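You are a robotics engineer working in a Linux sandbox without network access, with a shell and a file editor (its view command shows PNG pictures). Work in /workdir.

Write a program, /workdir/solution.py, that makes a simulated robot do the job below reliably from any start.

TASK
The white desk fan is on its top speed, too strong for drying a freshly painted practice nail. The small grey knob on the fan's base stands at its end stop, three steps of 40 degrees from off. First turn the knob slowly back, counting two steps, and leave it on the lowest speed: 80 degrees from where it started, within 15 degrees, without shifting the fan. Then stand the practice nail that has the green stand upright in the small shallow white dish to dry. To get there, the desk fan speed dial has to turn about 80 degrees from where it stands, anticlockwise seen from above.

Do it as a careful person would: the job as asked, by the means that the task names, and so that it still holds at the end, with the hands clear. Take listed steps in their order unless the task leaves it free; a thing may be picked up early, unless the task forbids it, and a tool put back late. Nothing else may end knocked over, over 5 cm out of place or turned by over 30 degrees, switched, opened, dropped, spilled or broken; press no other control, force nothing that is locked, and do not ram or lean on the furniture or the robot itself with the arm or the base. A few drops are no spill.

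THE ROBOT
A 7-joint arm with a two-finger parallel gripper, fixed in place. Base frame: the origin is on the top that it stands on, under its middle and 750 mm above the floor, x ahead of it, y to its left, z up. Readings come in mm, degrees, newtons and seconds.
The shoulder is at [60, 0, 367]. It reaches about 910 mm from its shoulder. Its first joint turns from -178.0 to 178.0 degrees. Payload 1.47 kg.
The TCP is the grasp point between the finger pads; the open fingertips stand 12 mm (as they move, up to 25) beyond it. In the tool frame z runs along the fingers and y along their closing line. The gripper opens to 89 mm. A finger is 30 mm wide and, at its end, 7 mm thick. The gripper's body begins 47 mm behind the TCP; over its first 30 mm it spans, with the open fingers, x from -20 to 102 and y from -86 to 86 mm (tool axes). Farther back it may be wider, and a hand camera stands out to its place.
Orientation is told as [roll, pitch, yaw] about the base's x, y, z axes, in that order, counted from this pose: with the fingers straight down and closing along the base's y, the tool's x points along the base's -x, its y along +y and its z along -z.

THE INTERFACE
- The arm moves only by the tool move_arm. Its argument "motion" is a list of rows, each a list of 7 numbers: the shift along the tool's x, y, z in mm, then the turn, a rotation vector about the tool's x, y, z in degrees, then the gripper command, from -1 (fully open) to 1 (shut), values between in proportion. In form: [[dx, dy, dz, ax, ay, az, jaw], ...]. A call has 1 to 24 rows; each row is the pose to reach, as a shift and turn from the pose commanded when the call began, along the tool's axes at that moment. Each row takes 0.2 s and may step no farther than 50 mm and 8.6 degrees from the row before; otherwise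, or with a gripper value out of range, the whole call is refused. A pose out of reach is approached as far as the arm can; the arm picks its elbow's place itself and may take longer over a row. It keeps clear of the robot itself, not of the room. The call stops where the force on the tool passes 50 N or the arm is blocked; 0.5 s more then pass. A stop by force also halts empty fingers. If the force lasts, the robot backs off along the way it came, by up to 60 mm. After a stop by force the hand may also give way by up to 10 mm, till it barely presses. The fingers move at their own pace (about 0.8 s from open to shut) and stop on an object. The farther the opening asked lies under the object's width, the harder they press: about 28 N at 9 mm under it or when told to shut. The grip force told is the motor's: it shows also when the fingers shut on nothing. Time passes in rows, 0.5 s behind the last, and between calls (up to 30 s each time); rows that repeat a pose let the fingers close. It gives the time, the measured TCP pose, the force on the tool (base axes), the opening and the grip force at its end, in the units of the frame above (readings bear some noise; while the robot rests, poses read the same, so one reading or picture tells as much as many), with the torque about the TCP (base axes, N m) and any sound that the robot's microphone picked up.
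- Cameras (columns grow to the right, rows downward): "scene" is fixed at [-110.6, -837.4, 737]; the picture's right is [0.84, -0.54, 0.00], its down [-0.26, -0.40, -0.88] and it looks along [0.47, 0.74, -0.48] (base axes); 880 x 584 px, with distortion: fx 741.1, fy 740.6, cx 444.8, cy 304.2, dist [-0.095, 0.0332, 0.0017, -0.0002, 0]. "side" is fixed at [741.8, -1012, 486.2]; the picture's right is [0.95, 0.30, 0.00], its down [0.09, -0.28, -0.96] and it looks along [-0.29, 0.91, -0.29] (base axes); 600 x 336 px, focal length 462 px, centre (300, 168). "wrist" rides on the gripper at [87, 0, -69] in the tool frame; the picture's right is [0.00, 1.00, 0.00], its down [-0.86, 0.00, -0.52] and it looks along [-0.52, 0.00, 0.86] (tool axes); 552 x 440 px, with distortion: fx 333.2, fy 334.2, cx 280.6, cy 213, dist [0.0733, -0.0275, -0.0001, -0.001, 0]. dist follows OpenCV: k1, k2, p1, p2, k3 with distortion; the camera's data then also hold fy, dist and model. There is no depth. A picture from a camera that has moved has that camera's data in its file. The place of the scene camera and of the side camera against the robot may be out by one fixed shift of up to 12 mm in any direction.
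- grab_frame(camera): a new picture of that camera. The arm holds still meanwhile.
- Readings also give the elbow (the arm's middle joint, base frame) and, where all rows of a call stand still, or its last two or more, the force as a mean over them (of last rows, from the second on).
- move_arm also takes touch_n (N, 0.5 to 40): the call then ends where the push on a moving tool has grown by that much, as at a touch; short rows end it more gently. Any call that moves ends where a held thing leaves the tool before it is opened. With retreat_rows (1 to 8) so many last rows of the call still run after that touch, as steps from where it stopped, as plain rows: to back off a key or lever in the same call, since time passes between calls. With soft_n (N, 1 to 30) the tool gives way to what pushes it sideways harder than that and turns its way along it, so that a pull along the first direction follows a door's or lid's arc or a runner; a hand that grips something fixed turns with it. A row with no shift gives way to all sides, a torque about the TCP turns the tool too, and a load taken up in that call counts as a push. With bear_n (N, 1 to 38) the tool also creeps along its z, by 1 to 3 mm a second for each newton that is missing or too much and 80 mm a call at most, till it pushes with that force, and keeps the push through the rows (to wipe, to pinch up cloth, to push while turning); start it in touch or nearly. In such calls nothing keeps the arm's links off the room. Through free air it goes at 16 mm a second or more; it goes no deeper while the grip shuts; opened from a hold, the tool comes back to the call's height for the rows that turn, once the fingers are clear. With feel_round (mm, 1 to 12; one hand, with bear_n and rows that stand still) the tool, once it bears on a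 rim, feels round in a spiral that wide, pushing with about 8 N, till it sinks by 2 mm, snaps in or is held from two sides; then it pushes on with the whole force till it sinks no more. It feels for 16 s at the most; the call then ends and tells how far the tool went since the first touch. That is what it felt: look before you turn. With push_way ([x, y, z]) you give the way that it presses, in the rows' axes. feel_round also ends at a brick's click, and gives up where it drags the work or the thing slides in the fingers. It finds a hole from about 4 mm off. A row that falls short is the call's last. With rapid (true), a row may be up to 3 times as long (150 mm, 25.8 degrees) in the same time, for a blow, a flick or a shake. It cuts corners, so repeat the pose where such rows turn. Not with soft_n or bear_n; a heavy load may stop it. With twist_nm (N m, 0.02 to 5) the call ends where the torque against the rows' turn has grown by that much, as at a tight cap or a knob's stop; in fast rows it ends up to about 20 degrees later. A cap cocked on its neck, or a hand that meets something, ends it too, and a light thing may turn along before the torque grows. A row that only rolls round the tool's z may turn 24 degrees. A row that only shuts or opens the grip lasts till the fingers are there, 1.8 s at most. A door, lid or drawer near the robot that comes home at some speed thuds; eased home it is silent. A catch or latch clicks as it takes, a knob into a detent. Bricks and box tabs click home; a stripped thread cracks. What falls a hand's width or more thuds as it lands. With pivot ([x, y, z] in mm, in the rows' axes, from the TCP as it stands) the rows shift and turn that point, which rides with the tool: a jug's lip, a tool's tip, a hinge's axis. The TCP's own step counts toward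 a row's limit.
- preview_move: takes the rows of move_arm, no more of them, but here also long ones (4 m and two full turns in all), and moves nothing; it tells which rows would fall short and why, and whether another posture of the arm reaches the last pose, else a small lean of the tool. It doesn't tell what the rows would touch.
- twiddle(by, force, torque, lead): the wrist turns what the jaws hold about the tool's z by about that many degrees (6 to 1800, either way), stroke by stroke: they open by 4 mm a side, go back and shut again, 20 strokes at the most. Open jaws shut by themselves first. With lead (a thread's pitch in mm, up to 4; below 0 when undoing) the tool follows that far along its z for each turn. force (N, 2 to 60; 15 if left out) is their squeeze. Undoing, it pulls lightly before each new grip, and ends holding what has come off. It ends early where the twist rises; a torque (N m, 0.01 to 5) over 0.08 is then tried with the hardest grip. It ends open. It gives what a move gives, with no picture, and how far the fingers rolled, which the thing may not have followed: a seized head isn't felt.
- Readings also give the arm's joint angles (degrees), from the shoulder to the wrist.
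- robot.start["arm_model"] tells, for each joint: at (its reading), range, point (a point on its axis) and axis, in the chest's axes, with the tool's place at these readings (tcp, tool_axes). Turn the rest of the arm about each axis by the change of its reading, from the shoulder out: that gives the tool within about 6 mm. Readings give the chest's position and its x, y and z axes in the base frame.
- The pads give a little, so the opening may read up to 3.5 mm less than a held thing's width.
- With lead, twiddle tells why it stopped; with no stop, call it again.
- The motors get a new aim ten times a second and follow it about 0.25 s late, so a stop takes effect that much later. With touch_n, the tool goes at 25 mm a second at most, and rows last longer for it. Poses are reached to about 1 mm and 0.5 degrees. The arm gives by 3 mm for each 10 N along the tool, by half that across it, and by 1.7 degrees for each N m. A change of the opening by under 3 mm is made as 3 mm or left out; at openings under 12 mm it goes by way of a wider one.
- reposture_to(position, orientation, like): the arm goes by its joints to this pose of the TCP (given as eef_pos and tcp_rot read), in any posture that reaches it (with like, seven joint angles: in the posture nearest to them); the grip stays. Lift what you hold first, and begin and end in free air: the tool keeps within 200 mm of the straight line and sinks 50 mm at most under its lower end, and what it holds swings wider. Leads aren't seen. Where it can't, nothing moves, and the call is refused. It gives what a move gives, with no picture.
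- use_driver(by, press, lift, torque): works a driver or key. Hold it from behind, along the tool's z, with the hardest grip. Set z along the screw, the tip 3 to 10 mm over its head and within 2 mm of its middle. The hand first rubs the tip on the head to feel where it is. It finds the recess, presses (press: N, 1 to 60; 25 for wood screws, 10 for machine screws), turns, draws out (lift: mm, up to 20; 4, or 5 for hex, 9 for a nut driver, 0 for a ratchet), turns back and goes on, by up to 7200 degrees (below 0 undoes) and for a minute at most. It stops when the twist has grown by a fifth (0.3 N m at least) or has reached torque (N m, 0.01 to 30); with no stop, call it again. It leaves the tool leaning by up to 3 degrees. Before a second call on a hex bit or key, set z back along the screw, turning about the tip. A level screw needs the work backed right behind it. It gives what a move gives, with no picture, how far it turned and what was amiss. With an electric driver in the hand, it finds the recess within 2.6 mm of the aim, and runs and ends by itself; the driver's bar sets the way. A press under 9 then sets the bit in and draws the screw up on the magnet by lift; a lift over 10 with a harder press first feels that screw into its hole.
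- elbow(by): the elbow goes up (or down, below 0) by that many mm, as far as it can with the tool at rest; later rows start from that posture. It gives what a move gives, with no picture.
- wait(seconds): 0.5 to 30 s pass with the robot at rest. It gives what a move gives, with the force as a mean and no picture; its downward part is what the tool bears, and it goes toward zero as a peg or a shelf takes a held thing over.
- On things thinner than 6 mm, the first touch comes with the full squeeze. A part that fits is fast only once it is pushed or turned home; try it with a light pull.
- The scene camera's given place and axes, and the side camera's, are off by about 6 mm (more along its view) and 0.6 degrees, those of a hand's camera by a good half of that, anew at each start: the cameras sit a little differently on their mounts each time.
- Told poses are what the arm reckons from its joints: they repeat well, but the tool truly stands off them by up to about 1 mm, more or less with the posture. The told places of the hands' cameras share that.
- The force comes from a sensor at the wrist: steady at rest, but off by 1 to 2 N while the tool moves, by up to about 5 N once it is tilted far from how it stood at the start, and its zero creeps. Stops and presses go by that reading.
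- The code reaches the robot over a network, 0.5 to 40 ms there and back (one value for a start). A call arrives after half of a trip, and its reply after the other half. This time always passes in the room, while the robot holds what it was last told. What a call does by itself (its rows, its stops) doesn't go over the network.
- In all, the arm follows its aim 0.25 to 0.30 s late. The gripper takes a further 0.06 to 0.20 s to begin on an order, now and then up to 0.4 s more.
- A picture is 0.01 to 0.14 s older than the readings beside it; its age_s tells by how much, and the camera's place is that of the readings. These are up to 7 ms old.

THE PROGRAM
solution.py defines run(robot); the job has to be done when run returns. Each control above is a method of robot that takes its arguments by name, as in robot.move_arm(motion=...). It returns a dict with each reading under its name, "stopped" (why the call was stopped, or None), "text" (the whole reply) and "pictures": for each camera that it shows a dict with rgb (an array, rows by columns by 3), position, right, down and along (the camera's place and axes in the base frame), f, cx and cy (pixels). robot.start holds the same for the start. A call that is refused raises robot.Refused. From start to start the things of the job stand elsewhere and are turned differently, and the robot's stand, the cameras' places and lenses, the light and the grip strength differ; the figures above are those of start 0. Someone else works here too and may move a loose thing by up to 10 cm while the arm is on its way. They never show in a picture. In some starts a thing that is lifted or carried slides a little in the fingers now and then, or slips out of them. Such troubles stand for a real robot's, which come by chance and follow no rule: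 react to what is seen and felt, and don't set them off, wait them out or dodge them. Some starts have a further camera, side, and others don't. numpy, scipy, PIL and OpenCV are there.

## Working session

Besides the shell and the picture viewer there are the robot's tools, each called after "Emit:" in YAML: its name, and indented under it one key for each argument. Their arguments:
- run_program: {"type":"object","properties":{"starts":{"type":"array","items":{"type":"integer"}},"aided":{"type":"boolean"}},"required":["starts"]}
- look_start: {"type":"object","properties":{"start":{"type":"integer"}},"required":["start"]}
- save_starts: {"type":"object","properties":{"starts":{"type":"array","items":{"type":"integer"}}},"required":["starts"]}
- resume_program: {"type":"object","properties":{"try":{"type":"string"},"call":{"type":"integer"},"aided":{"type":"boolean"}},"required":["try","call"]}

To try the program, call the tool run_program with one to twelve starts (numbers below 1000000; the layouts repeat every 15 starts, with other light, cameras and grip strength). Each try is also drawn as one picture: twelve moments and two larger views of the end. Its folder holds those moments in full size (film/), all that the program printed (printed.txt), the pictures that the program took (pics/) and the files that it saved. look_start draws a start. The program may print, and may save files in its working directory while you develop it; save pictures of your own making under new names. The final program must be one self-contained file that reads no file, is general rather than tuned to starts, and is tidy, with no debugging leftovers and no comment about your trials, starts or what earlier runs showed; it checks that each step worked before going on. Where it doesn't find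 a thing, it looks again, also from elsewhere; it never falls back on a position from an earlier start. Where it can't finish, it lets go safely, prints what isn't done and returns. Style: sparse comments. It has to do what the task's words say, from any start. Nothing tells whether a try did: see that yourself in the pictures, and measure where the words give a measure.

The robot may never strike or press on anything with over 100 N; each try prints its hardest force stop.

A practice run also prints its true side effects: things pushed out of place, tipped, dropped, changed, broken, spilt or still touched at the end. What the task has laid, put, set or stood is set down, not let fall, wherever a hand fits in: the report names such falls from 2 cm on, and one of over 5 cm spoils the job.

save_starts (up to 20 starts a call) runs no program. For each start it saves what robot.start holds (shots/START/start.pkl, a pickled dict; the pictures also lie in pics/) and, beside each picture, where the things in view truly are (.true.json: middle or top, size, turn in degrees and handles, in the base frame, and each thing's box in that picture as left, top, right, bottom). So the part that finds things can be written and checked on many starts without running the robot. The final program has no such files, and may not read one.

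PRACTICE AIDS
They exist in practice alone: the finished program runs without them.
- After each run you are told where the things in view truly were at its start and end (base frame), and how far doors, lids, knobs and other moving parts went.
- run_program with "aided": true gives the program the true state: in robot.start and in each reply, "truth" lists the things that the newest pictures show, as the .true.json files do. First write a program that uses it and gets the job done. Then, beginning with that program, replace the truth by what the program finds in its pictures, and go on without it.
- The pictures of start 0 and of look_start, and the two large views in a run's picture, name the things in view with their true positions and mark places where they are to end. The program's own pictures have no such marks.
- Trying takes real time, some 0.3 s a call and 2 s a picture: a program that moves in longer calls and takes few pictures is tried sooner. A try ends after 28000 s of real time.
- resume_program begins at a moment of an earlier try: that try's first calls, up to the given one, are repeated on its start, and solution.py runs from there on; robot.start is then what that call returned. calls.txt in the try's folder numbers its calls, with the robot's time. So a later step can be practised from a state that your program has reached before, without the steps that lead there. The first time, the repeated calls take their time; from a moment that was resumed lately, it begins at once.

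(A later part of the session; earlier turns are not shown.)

Emit:
run_program:
  starts: [31,32,33,34,35,36,37,38,39,41,42,43]

```text
start 31: the program ran to its end; ended at 116 s after 78 calls; force stops 0; side effects: none; picture: runs/007_start31/film.png
truly, at the start (base frame, mm): desk fan speed dial middle [585.0, 303.0, 48.0], turned to 120.0 degrees (shut 0.0, open 120.0); practice nail on a green stand middle [357.0, 201.0, 16.0], turned 138.0 degrees; trinket dish middle [315.0, 88.0, 12.0], turned 177.0 degrees; desk fan vanes middle [601.0, 324.0, 266.0], turned to 26126.9 degrees (shut 0.0, open 180.0); desk fan middle [621.0, 361.0, 201.0], turned -30.0 degrees; kettle switch middle [367.0, 338.0, 38.0], turned to 0.0 degrees (shut 0.0, open 14.0); blue gel pot lid middle [299.0, 265.0, 19.0], turned 14.0 degrees; blue gel pot middle [299.0, 265.0, 11.0], turned 14.0 degrees; practice nail on a black stand middle [225.0, 182.0, 16.0], turned 90.0 degrees; kettle lid middle [315.0, 436.0, 215.0], turned to -0.0 degrees (shut 0.0, open 82.0); pink gel pot lid middle [237.0, 273.0, 19.0], turned 2.0 degrees; pink gel pot middle [237.0, 273.0, 11.0], turned 2.0 degrees; kettle middle [343.0, 435.0, 114.0], turned 0.0 degrees; practice nail on a white stand middle [170.0, 182.0, 16.0], turned 90.0 degrees; red gel pot lid middle [175.0, 265.0, 19.0], turned -10.0 degrees; red gel pot middle [175.0, 265.0, 11.0], turned -10.0 degrees
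truly, at the end (base frame, mm): desk fan speed dial middle [585.0, 302.0, 48.0], turned to 39.1 degrees (shut 0.0, open 120.0); practice nail on a green stand middle [316.0, 86.0, 24.0], turned 138.0 degrees; trinket dish middle [315.0, 88.0, 12.0], turned 177.0 degrees; practice nail on a black stand middle [225.0, 182.0, 16.0], turned 90.0 degrees; practice nail on a white stand middle [170.0, 182.0, 16.0], turned 90.0 degrees; blue gel pot lid middle [299.0, 265.0, 19.0], turned 14.0 degrees; blue gel pot middle [299.0, 265.0, 11.0], turned 14.0 degrees; pink gel pot lid middle [237.0, 273.0, 19.0], turned 2.0 degrees; pink gel pot middle [237.0, 273.0, 11.0], turned 2.0 degrees; red gel pot lid middle [175.0, 265.0, 19.0], turned -10.0 degrees; red gel pot middle [175.0, 265.0, 11.0], turned -10.0 degrees; blue case clasp button middle [94.0, 208.0, 8.0], slid to -0.0 (shut 0.0, open 2.0); kettle switch middle [367.0, 338.0, 38.0], turned to 0.0 degrees (shut 0.0, open 14.0); blue set large clipper elastic middle [76.0, 192.0, 6.0], slid to 2.4 (shut 0.0, open 6.0); large nail clipper middle [76.0, 190.0, 4.0], turned 93.0 degrees; blue set large nail clipper lever middle [76.0, 197.0, 7.0], turned to -0.0 degrees (shut 0.0, open 174.0)
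truly, parts that move: desk fan speed dial turns from 0 (shut) to 120 (open) degrees: 120 at the start, 39.1 to 120 on the way, 39.1 at the end; desk fan vanes turns from 0 (shut) to 180 (open) degrees: 26126.9 at the start, 26126.9 to 224881 on the way, 224881 at the end; kettle switch turns from 0 (shut) to 14 (open) degrees: 0 at the start, 0 to 0 on the way, 0 at the end; kettle lid turns from 0 (shut) to 82 (open) degrees: -0 at the start, -0 to -0 on the way, -0 at the end; blue case clasp button slides from 0 (shut) to 2 (open) mm: -0 at the start, -0 to -0 on the way, -0 at the end; sixty second key slides from 0 (shut) to 2 (open) mm: -0 at the start, -0 to -0 on the way, -0 at the end; blue set large clipper elastic slides from 0 (shut) to 6 (open) mm: 2.4 at the start, 2.4 to 2.4 on the way, 2.4 at the end; blue set large nail clipper lever turns from 0 (shut) to 174 (open) degrees: -0 at the start, -0 to -0 on the way, -0 at the end
Done: the fan is on its lowest speed and the green nail stands in the dish.

start 32: the program ran to its end; ended at 257 s after 186 calls; force stops 0; side effects: none; picture: runs/007_start32/film.png
truly, at the start (base frame, mm): desk fan speed dial middle [685.0, 303.0, 48.0], turned to 120.0 degrees (shut 0.0, open 120.0); practice nail on a green stand middle [452.0, 185.0, 16.0], turned -139.0 degrees; trinket dish middle [706.0, -74.0, 12.0], turned 3.0 degrees; practice nail on a black stand middle [325.0, 182.0, 16.0], turned 90.0 degrees; practice nail on a white stand middle [270.0, 182.0, 16.0], turned 90.0 degrees; blue gel pot lid middle [399.0, 265.0, 19.0], turned 14.0 degrees; pink gel pot lid middle [337.0, 273.0, 19.0], turned 2.0 degrees; red gel pot lid middle [275.0, 265.0, 19.0], turned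 -10.0 degrees; blue gel pot middle [399.0, 265.0, 11.0], turned 14.0 degrees; pink gel pot middle [337.0, 273.0, 11.0], turned 2.0 degrees; red gel pot middle [275.0, 265.0, 11.0], turned -10.0 degrees; blue case clasp button middle [194.0, 208.0, 8.0], slid to -0.0 (shut 0.0, open 2.0); blue set large clipper elastic middle [176.0, 192.0, 6.0], slid to 2.4 (shut 0.0, open 6.0); blue set large nail clipper lever middle [176.0, 197.0, 7.0], turned to -0.0 degrees (shut 0.0, open 174.0); blue set large nail clipper jaw middle [176.0, 196.0, 6.0], turned to -0.0 degrees (shut 0.0, open 2.0); large nail clipper middle [176.0, 190.0, 4.0], turned 93.0 degrees
truly, at the end (base frame, mm): desk fan speed dial middle [685.0, 302.0, 48.0], turned to 39.1 degrees (shut 0.0, open 120.0); practice nail on a green stand middle [731.0, -84.0, 24.0], turned -131.0 degrees; trinket dish middle [716.0, -76.0, 12.0], turned 2.0 degrees
truly, parts that move: desk fan speed dial turns from 0 (shut) to 120 (open) degrees: 120 at the start, 39.1 to 120 on the way, 39.1 at the end; blue case clasp button slides from 0 (shut) to 2 (open) mm: -0 at the start, -0 to -0 on the way, -0 at the end; blue set large clipper elastic slides from 0 (shut) to 6 (open) mm: 2.4 at the start, 2.4 to 2.4 on the way, 2.4 at the end; blue set large nail clipper lever turns from 0 (shut) to 174 (open) degrees: -0 at the start, -0 to -0 on the way, -0 at the end; blue set large nail clipper jaw turns from 0 (shut) to 2 (open) degrees: -0 at the start, -0 to -0 on the way, -0 at the end; kettle lid turns from 0 (shut) to 82 (open) degrees: -0 at the start, -0 to -0 on the way, -0 at the end; kettle switch turns from 0 (shut) to 14 (open) degrees: 0 at the start, 0 to 0 on the way, 0 at the end; desk fan vanes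 turns from 0 (shut) to 180 (open) degrees: 41264 at the start, 41264 to 228049 on the way, 228049 at the end
Looking for the nail again: the fingers are not round the stand
Looking for the nail again: the arm was stopped (stopped in row 6: the held thing left the tool; the commanded pose is now the measured one)
Looking for the nail again: the fingers are not round the stand
Looking for the nail again: the fingers are not round the stand
Looking for the nail again: the fingers are not round the stand
Looking for the nail again: the fingers are not round the stand
Looking for the nail again: the fingers are not round the stand
Looking for the nail again: the fingers are not round the stand
Not done: standing the green nail in the dish (the nail could not be stood in the dish).

start 33: the program ran to its end; ended at 132 s after 90 calls; force stops 0; side effects: none; picture: runs/007_start33/film.png
truly, at the start (base frame, mm): desk fan speed dial middle [585.0, 303.0, 48.0], turned to 120.0 degrees (shut 0.0, open 120.0); practice nail on a green stand middle [248.0, 112.0, 16.0], turned 8.0 degrees; trinket dish middle [515.0, -47.0, 12.0], turned 170.0 degrees; kettle lid middle [315.0, 436.0, 215.0], turned to -0.0 degrees (shut 0.0, open 82.0); kettle middle [343.0, 435.0, 114.0], turned 0.0 degrees; kettle switch middle [367.0, 338.0, 38.0], turned to 0.0 degrees (shut 0.0, open 14.0); blue gel pot lid middle [299.0, 265.0, 19.0], turned 14.0 degrees; blue gel pot middle [299.0, 265.0, 11.0], turned 14.0 degrees; pink gel pot lid middle [237.0, 273.0, 19.0], turned 2.0 degrees; kettle base middle [312.0, 435.0, 12.0], turned 0.0 degrees; desk fan vanes middle [601.0, 324.0, 266.0], turned to 25958.2 degrees (shut 0.0, open 180.0); pink gel pot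 middle [237.0, 273.0, 11.0], turned 2.0 degrees; sixty second key middle [117.0, 395.0, 88.0], slid to -0.0 (shut 0.0, open 2.0); red gel pot lid middle [175.0, 265.0, 19.0], turned -10.0 degrees; kettle plug middle [270.0, 638.0, 180.0], turned 0.0 degrees; red gel pot middle [175.0, 265.0, 11.0], turned -10.0 degrees
truly, at the end (base frame, mm): desk fan speed dial middle [585.0, 302.0, 48.0], turned to 39.6 degrees (shut 0.0, open 120.0); practice nail on a green stand middle [519.0, -46.0, 24.0], turned 9.0 degrees; trinket dish middle [515.0, -47.0, 12.0], turned 170.0 degrees; practice nail on a black stand middle [225.0, 182.0, 16.0], turned 90.0 degrees; desk fan vanes middle [601.0, 324.0, 266.0], turned to 227236.3 degrees (shut 0.0, open 180.0); blue gel pot lid middle [299.0, 265.0, 19.0], turned 14.0 degrees; blue gel pot middle [299.0, 265.0, 11.0], turned 14.0 degrees
truly, parts that move: desk fan speed dial turns from 0 (shut) to 120 (open) degrees: 120 at the start, 39.6 to 120 on the way, 39.6 at the end; kettle lid turns from 0 (shut) to 82 (open) degrees: -0 at the start, -0 to -0 on the way, -0 at the end; kettle switch turns from 0 (shut) to 14 (open) degrees: 0 at the start, 0 to 0 on the way, 0 at the end; desk fan vanes turns from 0 (shut) to 180 (open) degrees: 25958.2 at the start, 25958.2 to 227236 on the way, 227236 at the end; sixty second key slides from 0 (shut) to 2 (open) mm: -0 at the start, -0 to -0 on the way, -0 at the end; blue case clasp button slides from 0 (shut) to 2 (open) mm: -0 at the start, -0 to -0 on the way, -0 at the end; blue set large clipper elastic slides from 0 (shut) to 6 (open) mm: 2.4 at the start, 2.4 to 2.4 on the way, 2.4 at the end; blue set large nail clipper jaw turns from 0 (shut) to 2 (open) degrees: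 -0 at the start, -0 to -0 on the way, -0 at the end
Looking for the nail again: the arm was stopped (stopped in row 12: the held thing left the tool; the commanded pose is now the measured one)
Done: the fan is on its lowest speed and the green nail stands in the dish.

start 34: the program ran to its end; ended at 106 s after 71 calls; force stops 0; side effects: none; picture: runs/007_start34/film.png
truly, at the start (base frame, mm): desk fan speed dial middle [635.0, 303.0, 48.0], turned to 120.0 degrees (shut 0.0, open 120.0); practice nail on a green stand middle [347.0, 165.0, 16.0], turned 93.0 degrees; trinket dish middle [391.0, -16.0, 12.0], turned -40.0 degrees; kettle lid middle [365.0, 436.0, 215.0], turned to -0.0 degrees (shut 0.0, open 82.0); desk fan vanes middle [651.0, 324.0, 266.0], turned to 26295.6 degrees (shut 0.0, open 180.0); kettle switch middle [417.0, 338.0, 38.0], turned to 0.0 degrees (shut 0.0, open 14.0); kettle middle [393.0, 435.0, 114.0], turned 0.0 degrees; blue gel pot lid middle [349.0, 265.0, 19.0], turned 14.0 degrees; desk fan middle [671.0, 361.0, 201.0], turned -30.0 degrees; blue gel pot middle [349.0, 265.0, 11.0], turned 14.0 degrees; pink gel pot lid middle [287.0, 273.0, 19.0], turned 2.0 degrees; pink gel pot middle [287.0, 273.0, 11.0], turned 2.0 degrees; kettle base middle [362.0, 435.0, 12.0], turned 0.0 degrees; practice nail on a black stand middle [275.0, 182.0, 16.0], turned 90.0 degrees; red gel pot lid middle [225.0, 265.0, 19.0], turned -10.0 degrees; red gel pot middle [225.0, 265.0, 11.0], turned -10.0 degrees
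truly, at the end (base frame, mm): desk fan speed dial middle [635.0, 302.0, 48.0], turned to 39.9 degrees (shut 0.0, open 120.0); practice nail on a green stand middle [392.0, -18.0, 24.0], turned 93.0 degrees; trinket dish middle [391.0, -16.0, 12.0], turned -40.0 degrees; practice nail on a black stand middle [275.0, 182.0, 16.0], turned 90.0 degrees; practice nail on a white stand middle [220.0, 182.0, 16.0], turned 90.0 degrees; blue gel pot lid middle [349.0, 265.0, 19.0], turned 14.0 degrees; blue gel pot middle [349.0, 265.0, 11.0], turned 14.0 degrees; pink gel pot lid middle [287.0, 273.0, 19.0], turned 2.0 degrees; pink gel pot middle [287.0, 273.0, 11.0], turned 2.0 degrees; red gel pot lid middle [225.0, 265.0, 19.0], turned -10.0 degrees; red gel pot middle [225.0, 265.0, 11.0], turned -10.0 degrees; blue case clasp button middle [144.0, 208.0, 8.0], slid to -0.0 (shut 0.0, open 2.0); blue set large clipper elastic middle [126.0, 192.0, 6.0], slid to 2.4 (shut 0.0, open 6.0); large nail clipper middle [126.0, 190.0, 4.0], turned 93.0 degrees; blue set large nail clipper jaw middle [126.0, 196.0, 6.0], turned to -0.0 degrees (shut 0.0, open 2.0); blue set large nail clipper lever middle [126.0, 197.0, 7.0], turned to -0.0 degrees (shut 0.0, open 174.0)
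truly, parts that move: desk fan speed dial turns from 0 (shut) to 120 (open) degrees: 120 at the start, 39.8 to 120 on the way, 39.9 at the end; kettle lid turns from 0 (shut) to 82 (open) degrees: -0 at the start, -0 to -0 on the way, -0 at the end; desk fan vanes turns from 0 (shut) to 180 (open) degrees: 26295.6 at the start, 26295.6 to 228289 on the way, 228289 at the end; kettle switch turns from 0 (shut) to 14 (open) degrees: 0 at the start, 0 to 0 on the way, 0 at the end; sixty second key slides from 0 (shut) to 2 (open) mm: -0 at the start, -0 to -0 on the way, -0 at the end; blue case clasp button slides from 0 (shut) to 2 (open) mm: -0 at the start, -0 to -0 on the way, -0 at the end; blue set large clipper elastic slides from 0 (shut) to 6 (open) mm: 2.4 at the start, 2.4 to 2.4 on the way, 2.4 at the end; blue set large nail clipper lever turns from 0 (shut) to 174 (open) degrees: -0 at the start, -0 to -0 on the way, -0 at the end
Done: the fan is on its lowest speed and the green nail stands in the dish.

start 35: the program ran to its end; ended at 108 s after 71 calls; force stops 0; side effects: none; picture: runs/007_start35/film.png
truly, at the start (base frame, mm): desk fan speed dial middle [585.0, 303.0, 48.0], turned to 120.0 degrees (shut 0.0, open 120.0); practice nail on a green stand middle [310.0, 165.0, 16.0], turned -163.0 degrees; trinket dish middle [624.0, 2.0, 12.0], turned 106.0 degrees; desk fan vanes middle [601.0, 324.0, 266.0], turned to 26675.1 degrees (shut 0.0, open 180.0); blue gel pot lid middle [299.0, 265.0, 19.0], turned 14.0 degrees; practice nail on a black stand middle [225.0, 182.0, 16.0], turned 90.0 degrees; blue gel pot middle [299.0, 265.0, 11.0], turned 14.0 degrees; desk fan middle [621.0, 361.0, 201.0],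 turned -30.0 degrees; kettle switch middle [367.0, 338.0, 38.0], turned to 0.0 degrees (shut 0.0, open 14.0); pink gel pot lid middle [237.0, 273.0, 19.0], turned 2.0 degrees; practice nail on a white stand middle [170.0, 182.0, 16.0], turned 90.0 degrees; pink gel pot middle [237.0, 273.0, 11.0], turned 2.0 degrees
truly, at the end (base frame, mm): desk fan speed dial middle [585.0, 302.0, 48.0], turned to 39.3 degrees (shut 0.0, open 120.0); practice nail on a green stand middle [626.0, 1.0, 24.0], turned -163.0 degrees; trinket dish middle [624.0, 2.0, 12.0], turned 106.0 degrees; desk fan vanes middle [601.0, 324.0, 266.0], turned to 218029.1 degrees (shut 0.0, open 180.0); desk fan middle [621.0, 361.0, 201.0], turned -30.0 degrees
truly, parts that move: desk fan speed dial turns from 0 (shut) to 120 (open) degrees: 120 at the start, 39.3 to 120 on the way, 39.3 at the end; desk fan vanes turns from 0 (shut) to 180 (open) degrees: 26675.1 at the start, 26675.1 to 218029 on the way, 218029 at the end; kettle switch turns from 0 (shut) to 14 (open) degrees: 0 at the start, 0 to 0 on the way, 0 at the end; kettle lid turns from 0 (shut) to 82 (open) degrees: -0 at the start, -0 to -0 on the way, -0 at the end; blue case clasp button slides from 0 (shut) to 2 (open) mm: -0 at the start, -0 to -0 on the way, -0 at the end; blue set large clipper elastic slides from 0 (shut) to 6 (open) mm: 2.4 at the start, 2.4 to 2.4 on the way, 2.4 at the end; blue set large nail clipper lever turns from 0 (shut) to 174 (open) degrees: -0 at the start, -0 to -0 on the way, -0 at the end; blue set large nail clipper jaw turns from 0 (shut) to 2 (open) degrees: -0 at the start, -0 to -0 on the way, -0 at the end
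Done: the fan is on its lowest speed and the green nail stands in the dish.

start 36: the program ran to its end; ended at 106 s after 70 calls; force stops 0; side effects: none; picture: runs/007_start36/film.png
truly, at the start (base frame, mm): desk fan speed dial middle [635.0, 303.0, 48.0], turned to 120.0 degrees (shut 0.0, open 120.0); practice nail on a green stand middle [399.0, 191.0, 16.0], turned 99.0 degrees; trinket dish middle [313.0, 35.0, 12.0], turned -71.0 degrees; desk fan vanes middle [651.0, 324.0, 266.0], turned to 26211.2 degrees (shut 0.0, open 180.0); desk fan middle [671.0, 361.0, 201.0], turned -30.0 degrees; blue gel pot lid middle [349.0, 265.0, 19.0], turned 14.0 degrees; kettle switch middle [417.0, 338.0, 38.0], turned to 0.0 degrees (shut 0.0, open 14.0); blue gel pot middle [349.0, 265.0, 11.0], turned 14.0 degrees; practice nail on a black stand middle [275.0, 182.0, 16.0], turned 90.0 degrees; pink gel pot lid middle [287.0, 273.0, 19.0], turned 2.0 degrees; kettle lid middle [365.0, 436.0, 215.0], turned to -0.0 degrees (shut 0.0, open 82.0); pink gel pot middle [287.0, 273.0, 11.0], turned 2.0 degrees; practice nail on a white stand middle [220.0, 182.0, 16.0], turned 90.0 degrees; kettle middle [393.0, 435.0, 114.0], turned 0.0 degrees; red gel pot lid middle [225.0, 265.0, 19.0], turned -10.0 degrees; red gel pot middle [225.0, 265.0, 11.0], turned -10.0 degrees
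truly, at the end (base frame, mm): desk fan speed dial middle [635.0, 302.0, 48.0], turned to 39.7 degrees (shut 0.0, open 120.0); practice nail on a green stand middle [313.0, 32.0, 24.0], turned 99.0 degrees; trinket dish middle [313.0, 35.0, 12.0], turned -71.0 degrees; practice nail on a black stand middle [275.0, 182.0, 16.0], turned 90.0 degrees; practice nail on a white stand middle [220.0, 182.0, 16.0], turned 90.0 degrees; blue gel pot lid middle [349.0, 265.0, 19.0], turned 14.0 degrees; blue gel pot middle [349.0, 265.0, 11.0], turned 14.0 degrees; pink gel pot lid middle [287.0, 273.0, 19.0], turned 2.0 degrees; blue set large clipper elastic middle [126.0, 192.0, 6.0], slid to 2.4 (shut 0.0, open 6.0); large nail clipper middle [126.0, 190.0, 4.0], turned 93.0 degrees; blue set large nail clipper jaw middle [126.0, 196.0, 6.0], turned to -0.0 degrees (shut 0.0, open 2.0); blue set large nail clipper lever middle [126.0, 197.0, 7.0], turned to -0.0 degrees (shut 0.0, open 174.0); red gel pot lid middle [225.0, 265.0, 19.0], turned -10.0 degrees; pink gel pot middle [287.0, 273.0, 11.0], turned 2.0 degrees; blue set spare elastic middle [112.0, 192.0, 3.0], slid to -0.0 (shut 0.0, open 6.0); red gel pot middle [225.0, 265.0, 11.0], turned -10.0 degrees
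truly, parts that move: desk fan speed dial turns from 0 (shut) to 120 (open) degrees: 120 at the start, 39.7 to 120 on the way, 39.7 at the end; desk fan vanes turns from 0 (shut) to 180 (open) degrees: 26211.2 at the start, 26211.2 to 222256 on the way, 222256 at the end; kettle switch turns from 0 (shut) to 14 (open) degrees: 0 at the start, 0 to 0 on the way, 0 at the end; kettle lid turns from 0 (shut) to 82 (open) degrees: -0 at the start, -0 to -0 on the way, -0 at the end; blue case clasp button slides from 0 (shut) to 2 (open) mm: -0 at the start, -0 to -0 on the way, -0 at the end; blue set large clipper elastic slides from 0 (shut) to 6 (open) mm: 2.4 at the start, 2.4 to 2.4 on the way, 2.4 at the end; blue set large nail clipper jaw turns from 0 (shut) to 2 (open) degrees: -0 at the start, -0 to -0 on the way, -0 at the end; blue set large nail clipper lever turns from 0 (shut) to 174 (open) degrees: -0 at the start, -0 to -0 on the way, -0 at the end
Done: the fan is on its lowest speed and the green nail stands in the dish.

start 37: the program ran to its end; ended at 102 s after 70 calls; force stops 0; side effects: none; picture: runs/007_start37/film.png
truly, at the start (base frame, mm): desk fan speed dial middle [685.0, 303.0, 48.0], turned to 120.0 degrees (shut 0.0, open 120.0); practice nail on a green stand middle [370.0, 105.0, 16.0], turned 125.0 degrees; trinket dish middle [301.0, -23.0, 12.0], turned -99.0 degrees
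truly, at the end (base frame, mm): desk fan speed dial middle [685.0, 303.0, 48.0], turned to 40.0 degrees (shut 0.0, open 120.0); practice nail on a green stand middle [303.0, -27.0, 24.0], turned 125.0 degrees; trinket dish middle [301.0, -23.0, 12.0], turned -99.0 degrees; practice nail on a black stand middle [325.0, 182.0, 16.0], turned 90.0 degrees; practice nail on a white stand middle [270.0, 182.0, 16.0], turned 90.0 degrees; blue set large clipper elastic middle [176.0, 192.0, 6.0], slid to 2.4 (shut 0.0, open 6.0); large nail clipper middle [176.0, 190.0, 4.0], turned 93.0 degrees; blue set large nail clipper jaw middle [176.0, 196.0, 6.0], turned to -0.0 degrees (shut 0.0, open 2.0); blue set large nail clipper lever middle [176.0, 197.0, 7.0], turned to -0.0 degrees (shut 0.0, open 174.0); blue case clasp button middle [194.0, 208.0, 8.0], slid to -0.0 (shut 0.0, open 2.0); blue set spare elastic middle [162.0, 192.0, 3.0], slid to -0.0 (shut 0.0, open 6.0); blue set small clipper elastic middle [149.0, 191.0, 6.0], slid to 2.4 (shut 0.0, open 6.0); blue set small nail clipper lever middle [149.0, 196.0, 7.0], turned to -0.0 degrees (shut 0.0, open 174.0); manicure case middle [162.0, 206.0, 5.0], turned 93.0 degrees; red gel pot lid middle [275.0, 265.0, 19.0], turned -10.0 degrees; red gel pot middle [275.0, 265.0, 11.0], turned -10.0 degrees
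truly, parts that move: desk fan speed dial turns from 0 (shut) to 120 (open) degrees: 120 at the start, 39.9 to 120 on the way, 40 at the end; desk fan vanes turns from 0 (shut) to 180 (open) degrees: 34771.1 at the start, 34771.1 to 208329 on the way, 208329 at the end; kettle switch turns from 0 (shut) to 14 (open) degrees: 0 at the start, 0 to 0 on the way, 0 at the end; kettle lid turns from 0 (shut) to 82 (open) degrees: -0 at the start, -0 to -0 on the way, -0 at the end; blue case clasp button slides from 0 (shut) to 2 (open) mm: -0 at the start, -0 to -0 on the way, -0 at the end; blue set large clipper elastic slides from 0 (shut) to 6 (open) mm: 2.4 at the start, 2.4 to 2.4 on the way, 2.4 at the end; blue set large nail clipper lever turns from 0 (shut) to 174 (open) degrees: -0 at the start, -0 to -0 on the way, -0 at the end; blue set large nail clipper jaw turns from 0 (shut) to 2 (open) degrees: -0 at the start, -0 to -0 on the way, -0 at the end
Done: the fan is on its lowest speed and the green nail stands in the dish.

start 38: the program ran to its end; ended at 114 s after 79 calls; force stops 0; side effects: none; picture: runs/007_start38/film.png
truly, at the start (base frame, mm): desk fan speed dial middle [635.0, 303.0, 48.0], turned to 120.0 degrees (shut 0.0, open 120.0); practice nail on a green stand middle [376.0, 162.0, 16.0], turned -35.0 degrees; trinket dish middle [554.0, 114.0, 12.0], turned 76.0 degrees; sixty second key middle [167.0, 395.0, 88.0], slid to -0.0 (shut 0.0, open 2.0); kettle lid middle [365.0, 436.0, 215.0], turned to -0.0 degrees (shut 0.0, open 82.0); red gel pot lid middle [225.0, 265.0, 19.0], turned -10.0 degrees; pink gel pot lid middle [287.0, 273.0, 19.0], turned 2.0 degrees; red gel pot middle [225.0,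 265.0, 11.0], turned -10.0 degrees; thirty second key middle [73.0, 395.0, 88.0], slid to -0.0 (shut 0.0, open 2.0); pink gel pot middle [287.0, 273.0, 11.0], turned 2.0 degrees; nail lamp middle [120.0, 425.0, 44.0], turned 0.0 degrees; blue gel pot lid middle [349.0, 265.0, 19.0], turned 14.0 degrees; kettle middle [393.0, 435.0, 114.0], turned 0.0 degrees; blue gel pot middle [349.0, 265.0, 11.0], turned 14.0 degrees; practice nail on a white stand middle [220.0, 182.0, 16.0], turned 90.0 degrees; blue case clasp button middle [144.0, 208.0, 8.0], slid to -0.0 (shut 0.0, open 2.0)
truly, at the end (base frame, mm): desk fan speed dial middle [635.0, 303.0, 48.0], turned to 39.8 degrees (shut 0.0, open 120.0); practice nail on a green stand middle [553.0, 121.0, 24.0], turned -90.0 degrees; trinket dish middle [554.0, 114.0, 12.0], turned 76.0 degrees; desk fan vanes middle [651.0, 324.0, 266.0], turned to 231986.1 degrees (shut 0.0, open 180.0); blue gel pot lid middle [349.0, 265.0, 19.0], turned 14.0 degrees; desk fan middle [671.0, 361.0, 201.0], turned -30.0 degrees; blue gel pot middle [349.0, 265.0, 11.0], turned 14.0 degrees; kettle switch middle [417.0, 338.0, 38.0], turned to 0.0 degrees (shut 0.0, open 14.0); practice nail on a black stand middle [275.0, 182.0, 16.0], turned 90.0 degrees; pink gel pot lid middle [287.0, 273.0, 19.0], turned 2.0 degrees; pink gel pot middle [287.0, 273.0, 11.0], turned 2.0 degrees; practice nail on a white stand middle [220.0, 182.0, 16.0], turned 90.0 degrees; red gel pot lid middle [225.0, 265.0, 19.0], turned -10.0 degrees; kettle middle [393.0, 435.0, 114.0], turned 0.0 degrees; red gel pot middle [225.0, 265.0, 11.0], turned -10.0 degrees; kettle lid middle [365.0, 436.0, 215.0], turned to -0.0 degrees (shut 0.0, open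 82.0)
truly, parts that move: desk fan speed dial turns from 0 (shut) to 120 (open) degrees: 120 at the start, 39.8 to 120 on the way, 39.8 at the end; sixty second key slides from 0 (shut) to 2 (open) mm: -0 at the start, -0 to -0 on the way, -0 at the end; kettle lid turns from 0 (shut) to 82 (open) degrees: -0 at the start, -0 to -0 on the way, -0 at the end; thirty second key slides from 0 (shut) to 2 (open) mm: -0 at the start, -0 to -0 on the way, -0 at the end; blue case clasp button slides from 0 (shut) to 2 (open) mm: -0 at the start, -0 to -0 on the way, -0 at the end; kettle switch turns from 0 (shut) to 14 (open) degrees: 0 at the start, 0 to 0 on the way, 0 at the end; desk fan vanes turns from 0 (shut) to 180 (open) degrees: 48346.4 at the start, 48346.4 to 231986 on the way, 231986 at the end; blue set large clipper elastic slides from 0 (shut) to 6 (open) mm: 2.4 at the start, 2.4 to 2.4 on the way, 2.4 at the end
Looking for the nail again: the nail did not get to the dish's floor
Done: the fan is on its lowest speed and the green nail stands in the dish.

start 39: the program ran to its end; ended at 105 s after 70 calls; force stops 0; side effects: none; picture: runs/007_start39/film.png
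truly, at the start (base frame, mm): desk fan speed dial middle [685.0, 303.0, 48.0], turned to 120.0 degrees (shut 0.0, open 120.0); practice nail on a green stand middle [405.0, 82.0, 16.0], turned -41.0 degrees; trinket dish middle [619.0, 77.0, 12.0], turned 55.0 degrees; practice nail on a black stand middle [325.0, 182.0, 16.0], turned 90.0 degrees; practice nail on a white stand middle [270.0, 182.0, 16.0], turned 90.0 degrees; blue gel pot lid middle [399.0, 265.0, 19.0], turned 14.0 degrees; desk fan vanes middle [701.0, 324.0, 266.0], turned to 26590.8 degrees (shut 0.0, open 180.0); blue gel pot middle [399.0, 265.0, 11.0], turned 14.0 degrees; pink gel pot lid middle [337.0, 273.0, 19.0], turned 2.0 degrees; pink gel pot middle [337.0, 273.0, 11.0], turned 2.0 degrees
truly, at the end (base frame, mm): desk fan speed dial middle [685.0, 302.0, 48.0], turned to 40.6 degrees (shut 0.0, open 120.0); practice nail on a green stand middle [619.0, 77.0, 24.0], turned -41.0 degrees; trinket dish middle [619.0, 77.0, 12.0], turned 55.0 degrees; desk fan vanes middle [701.0, 324.0, 266.0], turned to 345407.9 degrees (shut 0.0, open 180.0); desk fan middle [721.0, 361.0, 201.0], turned -30.0 degrees; blue gel pot lid middle [399.0, 265.0, 19.0], turned 14.0 degrees; blue gel pot middle [399.0, 265.0, 11.0], turned 14.0 degrees; kettle switch middle [467.0, 338.0, 38.0], turned to 0.0 degrees (shut 0.0, open 14.0); practice nail on a black stand middle [325.0, 182.0, 16.0], turned 90.0 degrees; pink gel pot lid middle [337.0, 273.0, 19.0], turned 2.0 degrees; pink gel pot middle [337.0, 273.0, 11.0], turned 2.0 degrees; practice nail on a white stand middle [270.0, 182.0, 16.0], turned 90.0 degrees; red gel pot lid middle [275.0, 265.0, 19.0], turned -10.0 degrees; red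 gel pot middle [275.0, 265.0, 11.0], turned -10.0 degrees; kettle middle [443.0, 435.0, 114.0], turned 0.0 degrees; kettle lid middle [415.0, 436.0, 215.0], turned to -0.0 degrees (shut 0.0, open 82.0)
truly, parts that move: desk fan speed dial turns from 0 (shut) to 120 (open) degrees: 120 at the start, 40.3 to 120 on the way, 40.6 at the end; desk fan vanes turns from 0 (shut) to 180 (open) degrees: 26590.8 at the start, 26590.8 to 345408 on the way, 345408 at the end; kettle switch turns from 0 (shut) to 14 (open) degrees: 0 at the start, 0 to 0 on the way, 0 at the end; kettle lid turns from 0 (shut) to 82 (open) degrees: -0 at the start, -0 to -0 on the way, -0 at the end; blue case clasp button slides from 0 (shut) to 2 (open) mm: -0 at the start, -0 to -0 on the way, -0 at the end; blue set large clipper elastic slides from 0 (shut) to 6 (open) mm: 2.4 at the start, 2.4 to 2.4 on the way, 2.4 at the end; blue set large nail clipper lever turns from 0 (shut) to 174 (open) degrees: -0 at the start, -0 to -0 on the way, -0 at the end; blue set large nail clipper jaw turns from 0 (shut) to 2 (open) degrees: -0 at the start, -0 to -0 on the way, -0 at the end
Done: the fan is on its lowest speed and the green nail stands in the dish.

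start 41: the program ran to its end; ended at 134 s after 91 calls; force stops 0; side effects: none; picture: runs/007_start41/film.png
truly, at the start (base frame, mm): desk fan speed dial middle [635.0, 303.0, 48.0], turned to 120.0 degrees (shut 0.0, open 120.0); practice nail on a green stand middle [450.0, 181.0, 16.0], turned -78.0 degrees; trinket dish middle [595.0, 23.0, 12.0], turned 119.0 degrees
truly, at the end (base frame, mm): desk fan speed dial middle [635.0, 303.0, 48.0], turned to 39.4 degrees (shut 0.0, open 120.0); practice nail on a green stand middle [597.0, 21.0, 24.0], turned -79.0 degrees; trinket dish middle [595.0, 23.0, 12.0], turned 119.0 degrees; desk fan vanes middle [651.0, 324.0, 266.0], turned to 207485.1 degrees (shut 0.0, open 180.0); desk fan middle [671.0, 361.0, 201.0], turned -30.0 degrees; blue gel pot lid middle [349.0, 265.0, 19.0], turned 14.0 degrees; blue gel pot middle [349.0, 265.0, 11.0], turned 14.0 degrees; practice nail on a black stand middle [275.0, 182.0, 16.0], turned 90.0 degrees; kettle switch middle [417.0, 338.0, 38.0], turned to 0.0 degrees (shut 0.0, open 14.0); pink gel pot lid middle [287.0, 273.0, 19.0], turned 2.0 degrees; pink gel pot middle [287.0, 273.0, 11.0], turned 2.0 degrees; practice nail on a white stand middle [220.0, 182.0, 16.0], turned 90.0 degrees
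truly, parts that move: desk fan speed dial turns from 0 (shut) to 120 (open) degrees: 120 at the start, 39.4 to 120 on the way, 39.4 at the end; desk fan vanes turns from 0 (shut) to 180 (open) degrees: 36331.1 at the start, 36331.1 to 207485 on the way, 207485 at the end; kettle switch turns from 0 (shut) to 14 (open) degrees: 0 at the start, 0 to 0 on the way, 0 at the end; kettle lid turns from 0 (shut) to 82 (open) degrees: -0 at the start, -0 to -0 on the way, -0 at the end
Looking for the nail again: the fingers are not round the stand
Done: the fan is on its lowest speed and the green nail stands in the dish.

start 42: the program ran to its end; ended at 112 s after 72 calls; force stops 0; side effects: none; picture: runs/007_start42/film.png
truly, at the start (base frame, mm): desk fan speed dial middle [635.0, 303.0, 48.0], turned to 120.0 degrees (shut 0.0, open 120.0); practice nail on a green stand middle [357.0, 183.0, 16.0], turned 44.0 degrees; trinket dish middle [676.0, 12.0, 12.0], turned 38.0 degrees; kettle lid middle [365.0, 436.0, 215.0], turned to -0.0 degrees (shut 0.0, open 82.0); pink gel pot lid middle [287.0, 273.0, 19.0], turned 2.0 degrees; blue gel pot lid middle [349.0, 265.0, 19.0], turned 14.0 degrees; red gel pot lid middle [225.0, 265.0, 19.0], turned -10.0 degrees; pink gel pot middle [287.0, 273.0, 11.0], turned 2.0 degrees; sixty second key middle [167.0, 395.0, 88.0], slid to -0.0 (shut 0.0, open 2.0); blue gel pot middle [349.0, 265.0, 11.0], turned 14.0 degrees; red gel pot middle [225.0, 265.0, 11.0], turned -10.0 degrees; practice nail on a black stand middle [275.0, 182.0, 16.0], turned 90.0 degrees; kettle switch middle [417.0, 338.0, 38.0], turned to 0.0 degrees (shut 0.0, open 14.0); kettle middle [393.0, 435.0, 114.0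], turned 0.0 degrees; practice nail on a white stand middle [220.0, 182.0, 16.0], turned 90.0 degrees; blue case clasp button middle [144.0, 208.0, 8.0], slid to -0.0 (shut 0.0, open 2.0)
truly, at the end (base frame, mm): desk fan speed dial middle [635.0, 303.0, 48.0], turned to 39.5 degrees (shut 0.0, open 120.0); practice nail on a green stand middle [679.0, 9.0, 24.0], turned 44.0 degrees; trinket dish middle [676.0, 12.0, 12.0], turned 38.0 degrees; desk fan vanes middle [651.0, 324.0, 266.0], turned to 235540.5 degrees (shut 0.0, open 180.0); desk fan middle [671.0, 361.0, 201.0], turned -30.0 degrees
truly, parts that move: desk fan speed dial turns from 0 (shut) to 120 (open) degrees: 120 at the start, 39.5 to 120 on the way, 39.5 at the end; kettle lid turns from 0 (shut) to 82 (open) degrees: -0 at the start, -0 to -0 on the way, -0 at the end; sixty second key slides from 0 (shut) to 2 (open) mm: -0 at the start, -0 to -0 on the way, -0 at the end; kettle switch turns from 0 (shut) to 14 (open) degrees: 0 at the start, 0 to 0 on the way, 0 at the end; blue case clasp button slides from 0 (shut) to 2 (open) mm: -0 at the start, -0 to -0 on the way, -0 at the end; thirty second key slides from 0 (shut) to 2 (open) mm: -0 at the start, -0 to -0 on the way, -0 at the end; desk fan vanes turns from 0 (shut) to 180 (open) degrees: 45353.3 at the start, 45353.3 to 235540 on the way, 235540 at the end; blue set large clipper elastic slides from 0 (shut) to 6 (open) mm: 2.4 at the start, 2.4 to 2.4 on the way, 2.4 at the end
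Done: the fan is on its lowest speed and the green nail stands in the dish.

start 43: the program ran to its end; ended at 107 s after 71 calls; force stops 0; side effects: none; picture: runs/007_start43/film.png
truly, at the start (base frame, mm): desk fan speed dial middle [635.0, 303.0, 48.0], turned to 120.0 degrees (shut 0.0, open 120.0); practice nail on a green stand middle [387.0, 188.0, 16.0], turned 112.0 degrees; trinket dish middle [697.0, -24.0, 12.0], turned 175.0 degrees; desk fan vanes middle [651.0, 324.0, 266.0], turned to 26379.9 degrees (shut 0.0, open 180.0); blue gel pot lid middle [349.0, 265.0, 19.0], turned 14.0 degrees; practice nail on a black stand middle [275.0, 182.0, 16.0], turned 90.0 degrees; blue gel pot middle [349.0, 265.0, 11.0], turned 14.0 degrees; desk fan middle [671.0, 361.0, 201.0], turned -30.0 degrees; kettle switch middle [417.0, 338.0, 38.0], turned to 0.0 degrees (shut 0.0, open 14.0); pink gel pot lid middle [287.0, 273.0, 19.0], turned 2.0 degrees; practice nail on a white stand middle [220.0, 182.0, 16.0], turned 90.0 degrees; pink gel pot middle [287.0, 273.0, 11.0], turned 2.0 degrees; red gel pot lid middle [225.0, 265.0, 19.0], turned -10.0 degrees; red gel pot middle [225.0, 265.0, 11.0], turned -10.0 degrees
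truly, at the end (base frame, mm): desk fan speed dial middle [635.0, 302.0, 48.0], turned to 39.6 degrees (shut 0.0, open 120.0); practice nail on a green stand middle [698.0, -25.0, 24.0], turned 113.0 degrees; trinket dish middle [697.0, -24.0, 12.0], turned 175.0 degrees; desk fan vanes middle [651.0, 324.0, 266.0], turned to 219570.8 degrees (shut 0.0, open 180.0); desk fan middle [671.0, 361.0, 201.0], turned -30.0 degrees
truly, parts that move: desk fan speed dial turns from 0 (shut) to 120 (open) degrees: 120 at the start, 39.6 to 120 on the way, 39.6 at the end; desk fan vanes turns from 0 (shut) to 180 (open) degrees: 26379.9 at the start, 26379.9 to 219571 on the way, 219571 at the end; kettle switch turns from 0 (shut) to 14 (open) degrees: 0 at the start, 0 to 0 on the way, 0 at the end; kettle lid turns from 0 (shut) to 82 (open) degrees: -0 at the start, -0 to -0 on the way, -0 at the end; blue case clasp button slides from 0 (shut) to 2 (open) mm: -0 at the start, -0 to -0 on the way, -0 at the end; blue set large clipper elastic slides from 0 (shut) to 6 (open) mm: 2.4 at the start, 2.4 to 2.4 on the way, 2.4 at the end; blue set large nail clipper lever turns from 0 (shut) to 174 (open) degrees: -0 at the start, -0 to -0 on the way, -0 at the end
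Done: the fan is on its lowest speed and the green nail stands in the dish.
```

```bash
cd /workdir && f(){ awk '/^search_desk/{p=1} p' runs/$1/log.txt | grep -v ' pic ' | sed -E 's/F \[([^]]*)\]/F[\1]/; s/  +/ /g; s/stopped in row/STOP/; s/: the force on the tool.*//' | cut -c1-150; }; f 007_start32 | head -62; echo; f 007_start38 | sed -n '12,40p'; echo; f 007_start41 | sed -n '4,16p';
```

```text
search_desk -> [454.2 180. 0. ]
 #49 move 1 73.9 [470.0, -39.9, 340.0] [ 0 0 90] F[0.04, 0.54, -0.33] w 88.8 [ 42 -16 -43 126 -12 66 94] 
 #50 move 2 74.9 [470.0, -39.9, 340.0] [ 0 0 90] F[0.02, 0.52, -0.33] w 88.8 [ 42 -16 -43 126 -12 66 94] 
 #51 move 10 77.5 [454.6, 145.1, 149.8] [ 0 0 90] F[-0.2, 0.5, -0.4] w 88.8 [ 51 11 -30 139 10 32 103] 
watch -> [454.1 182.2 0. ] dish [710.2 -77.9 0. ]
free_yaw -> 90
 #53 move 1 79.1 [453.9, 145.1, 149.7] [ 0 0 90] F[-0.26, 0.78, -0.41] w 45.6 [ 51 11 -30 139 10 32 103] 
 #54 move 4 82.8 [454.0, 181.6, 85.0] [ 0 0 90] F[-0.4, 0.5, -0.5] w 45.6 [ 50 24 -23 135 23 24 98] 
watch -> [453.9 182.3 0. ] dish [710.2 -77.9 0. ]
 #56 move 8 85.7 [454.3, 181.8, 36.9] [ 0 0 90] F[-0.4, 0.6, -0.5] w 45.6 [ 45 32 -16 133 29 18 94] 
 #57 move 12 88.2 [455.0, 182.9, 22.6] [ 0 0 90] F[-0.5, 0.9, 0.8] w 45.6 [ 44 35 -14 132 30 16 92] STOP 10
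 #58 move 2 89.2 [452.4, 182.1, 24.6] [ 0 0 90] F[-0.2, 0.4, -0.1] w 45.6 [ 44 34 -14 133 30 16 92] 
watch -> [370.5 190.6 0. ] dish [710.2 -77.9 0. ]
pick FAILED the fingers are not round the stand
 #60 move 8 91.5 [452.6, 181.7, 84.6] [ 0 0 90] F[0.1, 0.1, -0.2] w 45.6 [ 50 24 -23 136 23 24 98] 
 #61 move 1 92.6 [452.7, 181.7, 84.6] [ 0 0 90] F[0.03, 0.09, -0.21] w 88.8 [ 50 24 -23 136 23 24 98] 
 #62 move 2 93.6 [452.7, 181.7, 84.6] [ 0 0 90] F[0.0, 0.0, -0.2] w 88.8 [ 50 24 -23 136 23 24 98] 
 #63 move 4 94.9 [452.8, 146.6, 150.1] [ 0 0 90] F[-0.4, 0.5, 0.0] w 88.8 [ 53 11 -32 139 11 32 103] 
watch -> [372.2 189.4 0. ] dish None
 #65 move 7 97.1 [451.9, 146.2, 319.8] [ 0 0 90] F[-0.3, 0.3, -0.3] w 88.8 [ 52 -11 -30 128 -6 61 115] 
 #66 move 8 99.2 [467.8, -40.4, 339.6] [ 0 0 67] F[-0.2, 0.6, -0.5] w 88.8 [ 42 -17 -44 127 -13 65 118] 
 #67 repo 0 100.4 [470.8, -39.6, 339.9] [ 0 0 90] F[0.0, 0.1, -0.3] w 88.8 [ 42 -16 -44 126 -12 66 94] 
 #68 move 2 101.4 [470.6, -39.7, 339.8] [ 0 0 90] F[-0.01, 0.13, -0.33] w 88.8 [ 42 -16 -44 126 -12 66 95] 
watch -> [373.1 187.1 0. ] dish [710.3 -78.1 0. ]
search_desk -> [373.1 187.1 0. ]
 #70 move 1 102.3 [470.6, -39.7, 339.9] [ 0 0 90] F[0.02, 0.12, -0.34] w 88.8 [ 42 -16 -44 126 -12 66 95] 
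 #71 move 2 103.3 [470.6, -39.7, 339.8] [ 0 0 90] F[0.02, 0.07, -0.33] w 88.8 [ 42 -16 -44 126 -12 66 95] 
 #72 move 11 106.0 [373.4, 152.3, 149.9] [ 0 0 90] F[-0.1, 0.2, -0.5] w 88.8 [ 52 -2 -26 154 -2 28 118] 
watch -> [372.8 191.1 0. ] dish [710.3 -78.1 0. ]
free_yaw -> 60
 #74 move 1 107.4 [373.1, 152.0, 149.5] [ 0 0 90] F[-0.13, 0.07, -0.57] w 46.0 [ 52 -2 -26 154 -2 28 118] 
 #75 move 6 111.2 [372.9, 190.8, 84.7] [ 0 0 60] F[-0.3, 0.0, -0.2] w 46.0 [ 58 15 -23 150 20 17 137] 
watch -> [371.9 190.1 0. ] dish [710.3 -78.1 0. ]
 #77 move 8 114.0 [371.6, 190.3, 36.9] [ 0 0 60] F[0.2, 0.1, -0.3] w 46.0 [ 49 25 -11 147 30 9 129] 
 #78 move 12 116.5 [372.2, 190.3, 22.8] [ 0 0 60] F[-0.3, -0.1, 0.4] w 46.0 [ 46 28 -8 146 32 7 127] STOP 10
 #79 move 2 117.5 [371.4, 190.1, 24.7] [ 0 0 60] F[-0.1, 0.4, -0.3] w 46.0 [ 47 28 -9 146 32 7 127] 
watch -> [371.7 191.2 0. ] dish [710.3 -78.1 0. ]
 #81 move 1 118.8 [371.4, 190.2, 24.7] [ 0 0 60] F[-0.19, 0.39, -0.07] w 31.6 [ 47 28 -9 146 32 7 127] 
pick -> 24.8
 #82 move 6 120.5 [371.9, 190.0, 60.4] [ 0 0 60] F[-0.6, 0.2, -0.3] w 31.6 [ 54 20 -18 148 26 14 132] 
 #83 move 24 125.9 [651.9, -31.8, 59.5] [ 0 0 60] F[-0.4, 0.1, 0.0] w 31.6 [ 14 49 -20 96 24 40 102] 
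 #84 move 6 127.7 [710.5, -78.3, 59.0] [ 0 0 60] F[-0.1, 0.3, -0.3] w 20.0 [ 7 60 -20 75 23 50 101] STOP 6: the held thing left the tool; the commande
carry FAILED the arm was stopped (STOP 6: the held thing left the tool; the commanded pose is now the measured one)
 #85 move 8 129.8 [709.9, -78.1, 119.2] [ 0 0 60] F[-0.3, 0.6, -0.1] w 20.0 [ 8 53 -22 76 21 55 102] 
 #86 move 1 131.4 [710.0, -78.1, 119.1] [ 0 0 60] F[-0.29, 0.48, -0.16] w 88.8 [ 8 53 -22 76 21 55 102] 
 #87 move 2 132.3 [710.0, -78.1, 119.1] [ 0 0 60] F[-0.31, 0.46, -0.16] w 88.8 [ 8 53 -22 76 21 55 102] 
 #88 move 6 134.1 [710.5, -113.3, 149.6] [ 0 0 90] F[-0.2, -0.2, -0.3] w 88.8 [ 2 50 -17 74 15 58 72] 
watch -> [721.8 -84.1 8. ] dish [707.2 -78. 0. ]
 #90 move 1 135.0 [710.5, -112.9, 149.6] [ 0 0 90] F[-0.23, -0.05, -0.3] w 88.8 [ 2 50 -17 74 15 58 72] 
 #91 move 2 136.0 [710.5, -112.9, 149.5] [ 0 0 90] F[-0.24, -0.07, -0.3] w 88.8 [ 2 50 -17 74 15 58 72] 
 #92 move 2 136.9 [722.2, -118.8, 150.8] [ 0 0 90] F[-0.2, 0.1, -0.1] w 88.8 [ 0 53 -17 69 15 60 72] 
watch -> [721.8 -84.1 8. ] dish [707.5 -78.1 0. ]
free_yaw -> 135
 #94 move 1 138.5 [722.0, -118.8, 150.1] [ 0 0 90] F[-0.29, 0.1, -0.23] w 45.6 [ 0 53 -17 69 15 60 72] 
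 #95 move 8 142.2 [721.8, -84.1, 85.4] [ 0 0 135] F[0.2, 0.5, 0.0] w 45.6 [-2 57 -8 71 8 52 34] 
watch -> [721.3 -82. 8. ] dish [708.3 -75.8 0. ]
 #97 move 7 144.7 [721.2, -81.4, 45.2] [ 0 0 135] F[-0.1, 0.2, -0.1] w 45.6 [-2 62 -7 70 8 49 34] 
 #98 move 12 146.6 [721.7, -82.1, 37.4] [ 0 0 135] F[-0.7, 0.3, 1.2] w 45.6 [-2 63 -7 69 8 49 34] STOP 7
 #99 move 2 147.5 [720.8, -81.7, 39.8] [ 0 0 135] F[-0.9, 0.3, 0.8] w 45.2 [-2 62 -7 70 8 49 34] 
watch -> [721.8 -80.5 8. ] dish [709.3 -75.3 0. ]
pick FAILED the fingers are not round the stand
 #101 move 8 149.9 [720.6, -82.0, 99.0] [ 0 0 135] F[-0.2, 0.2, -0.6] w 45.6 [-2 56 -8 72 8 53 34] 

 #58 move 6 87.6 [439.7, 72.2, 150.2] [ 0 0 90] F[0.2, -0.5, -0.4] w 88.8 [ 45 5 -33 146 6 30 97] 
watch -> [438.4 107.1 0. ] dish [555.1 113.1 0. ]
free_yaw -> 90
 #60 move 1 89.2 [439.9, 71.9, 150.2] [ 0 0 90] F[0.19, -0.44, -0.55] w 46.1 [ 45 5 -34 146 6 30 97] 
 #61 move 4 92.8 [438.2, 106.9, 85.5] [ 0 0 90] F[-0.1, -0.3, -0.1] w 46.1 [ 42 19 -23 144 22 20 90] 
watch -> [438. 107.3 0. ] dish [554.9 113.1 0. ]
 #63 move 8 95.7 [438.1, 107.2, 37.5] [ 0 0 90] F[0.2, -0.4, 0.1] w 46.1 [ 35 28 -14 141 30 13 83] 
 #64 move 12 98.1 [438.3, 107.2, 23.2] [ 0 0 90] F[-0.6, -0.8, 0.9] w 46.1 [ 33 30 -12 140 32 11 82] STOP 9
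 #65 move 2 99.1 [438.3, 107.1, 25.3] [ 0 0 90] F[-0.2, -0.5, -0.5] w 46.1 [ 33 30 -12 141 32 12 82] 
watch -> [437.6 108. 0. ] dish [554.9 113.1 0. ]
 #67 move 1 100.4 [438.2, 107.1, 25.2] [ 0 0 90] F[-0.14, -0.53, -0.39] w 31.9 [ 33 30 -12 141 32 12 82] 
pick -> 25.2
 #68 move 6 102.2 [437.8, 107.6, 60.7] [ 0 0 90] F[0.1, -0.5, 0.1] w 31.7 [ 39 23 -18 143 27 17 86] 
 #69 move 9 104.5 [553.8, 113.5, 61.1] [ 0 0 90] F[0.1, -0.7, -0.5] w 31.7 [ 33 36 -19 118 24 29 86] 
 #71 move 23 106.3 [554.4, 113.9, 49.2] [ 0 0 90] F[0.1, -0.4, 0.1] w 27.1 [ 32 38 -18 118 25 28 86] STOP 7: the held thing left the tool; the command
 #72 move 3 107.5 [554.2, 113.3, 61.4] [ 0 0 90] F[-0.2, -0.5, 0.1] w 19.7 [ 33 36 -19 118 24 29 86] 
 #73 move 2 108.4 [553.7, 112.1, 61.3] [ 0 0 90] F[0.2, -0.6, 0.1] w 19.7 [ 33 36 -19 118 24 29 86] 
carry FAILED the nail did not get to the dish's floor
 #75 move 7 110.5 [553.9, 112.5, 121.0] [ 0 0 90] F[0.1, -0.4, -0.3] w 19.7 [ 36 28 -24 120 19 36 90] 
 #76 move 1 112.1 [554.2, 112.1, 120.8] [ 0 0 90] F[-0.12, -0.33, -0.28] w 88.8 [ 36 28 -24 119 19 36 89] 
 #77 move 2 113.1 [554.2, 112.1, 120.8] [ 0 0 90] F[-0.13, -0.3, -0.28] w 88.8 [ 36 28 -24 119 19 36 89] 
 #78 move 3 114.2 [554.0, 76.9, 149.6] [ 0 0 90] F[0.1, -0.4, -0.5] w 88.8 [ 35 24 -26 121 17 39 87] 
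watch -> [553.7 119.8 8. ] dish [554.3 111.6 0. ]

 #50 move 10 73.7 [451.2, 144.5, 149.9] [ 0 0 90] F[-0.1, -0.1, 0.0] w 88.8 [ 50 10 -29 140 9 32 103] 
watch -> [450.9 180.6 0. ] dish [596.9 20.8 0. ]
free_yaw -> 90
 #52 move 1 75.2 [451.2, 144.2, 149.9] [ 0 0 90] F[-0.11, -0.17, 0.06] w 46.1 [ 50 10 -29 140 9 32 103] 
 #53 move 4 78.9 [450.9, 180.8, 85.1] [ 0 0 90] F[-0.1, -0.2, 0.0] w 46.1 [ 50 23 -22 136 22 24 98] 
watch -> [450.8 180.7 0. ] dish [596.9 20.8 0. ]
 #55 move 8 81.7 [450.9, 180.9, 37.0] [ 0 0 90] F[-0.1, 0.2, 0.0] w 46.1 [ 44 32 -16 134 28 17 94] 
 #56 move 12 84.1 [450.6, 180.4, 23.4] [ 0 0 90] F[-0.6, 0.0, 1.0] w 46.1 [ 43 34 -14 133 30 16 93] STOP 10
 #57 move 2 85.1 [451.3, 181.4, 25.5] [ 0 0 90] F[-0.2, 0.0, -0.2] w 46.1 [ 43 34 -14 133 29 16 93] 
watch -> None dish [596.9 20.8 0. ]
pick FAILED the fingers are not round the stand
 #59 move 8 87.4 [451.3, 180.4, 85.0] [ 0 0 90] F[0.0, -0.1, -0.2] w 46.1 [ 50 23 -22 136 22 24 98] 
 #60 move 1 88.5 [451.4, 180.4, 84.9] [ 0 0 90] F[-0.06, 0.02, -0.12] w 88.8 [ 50 24 -22 136 22 24 98] 
```

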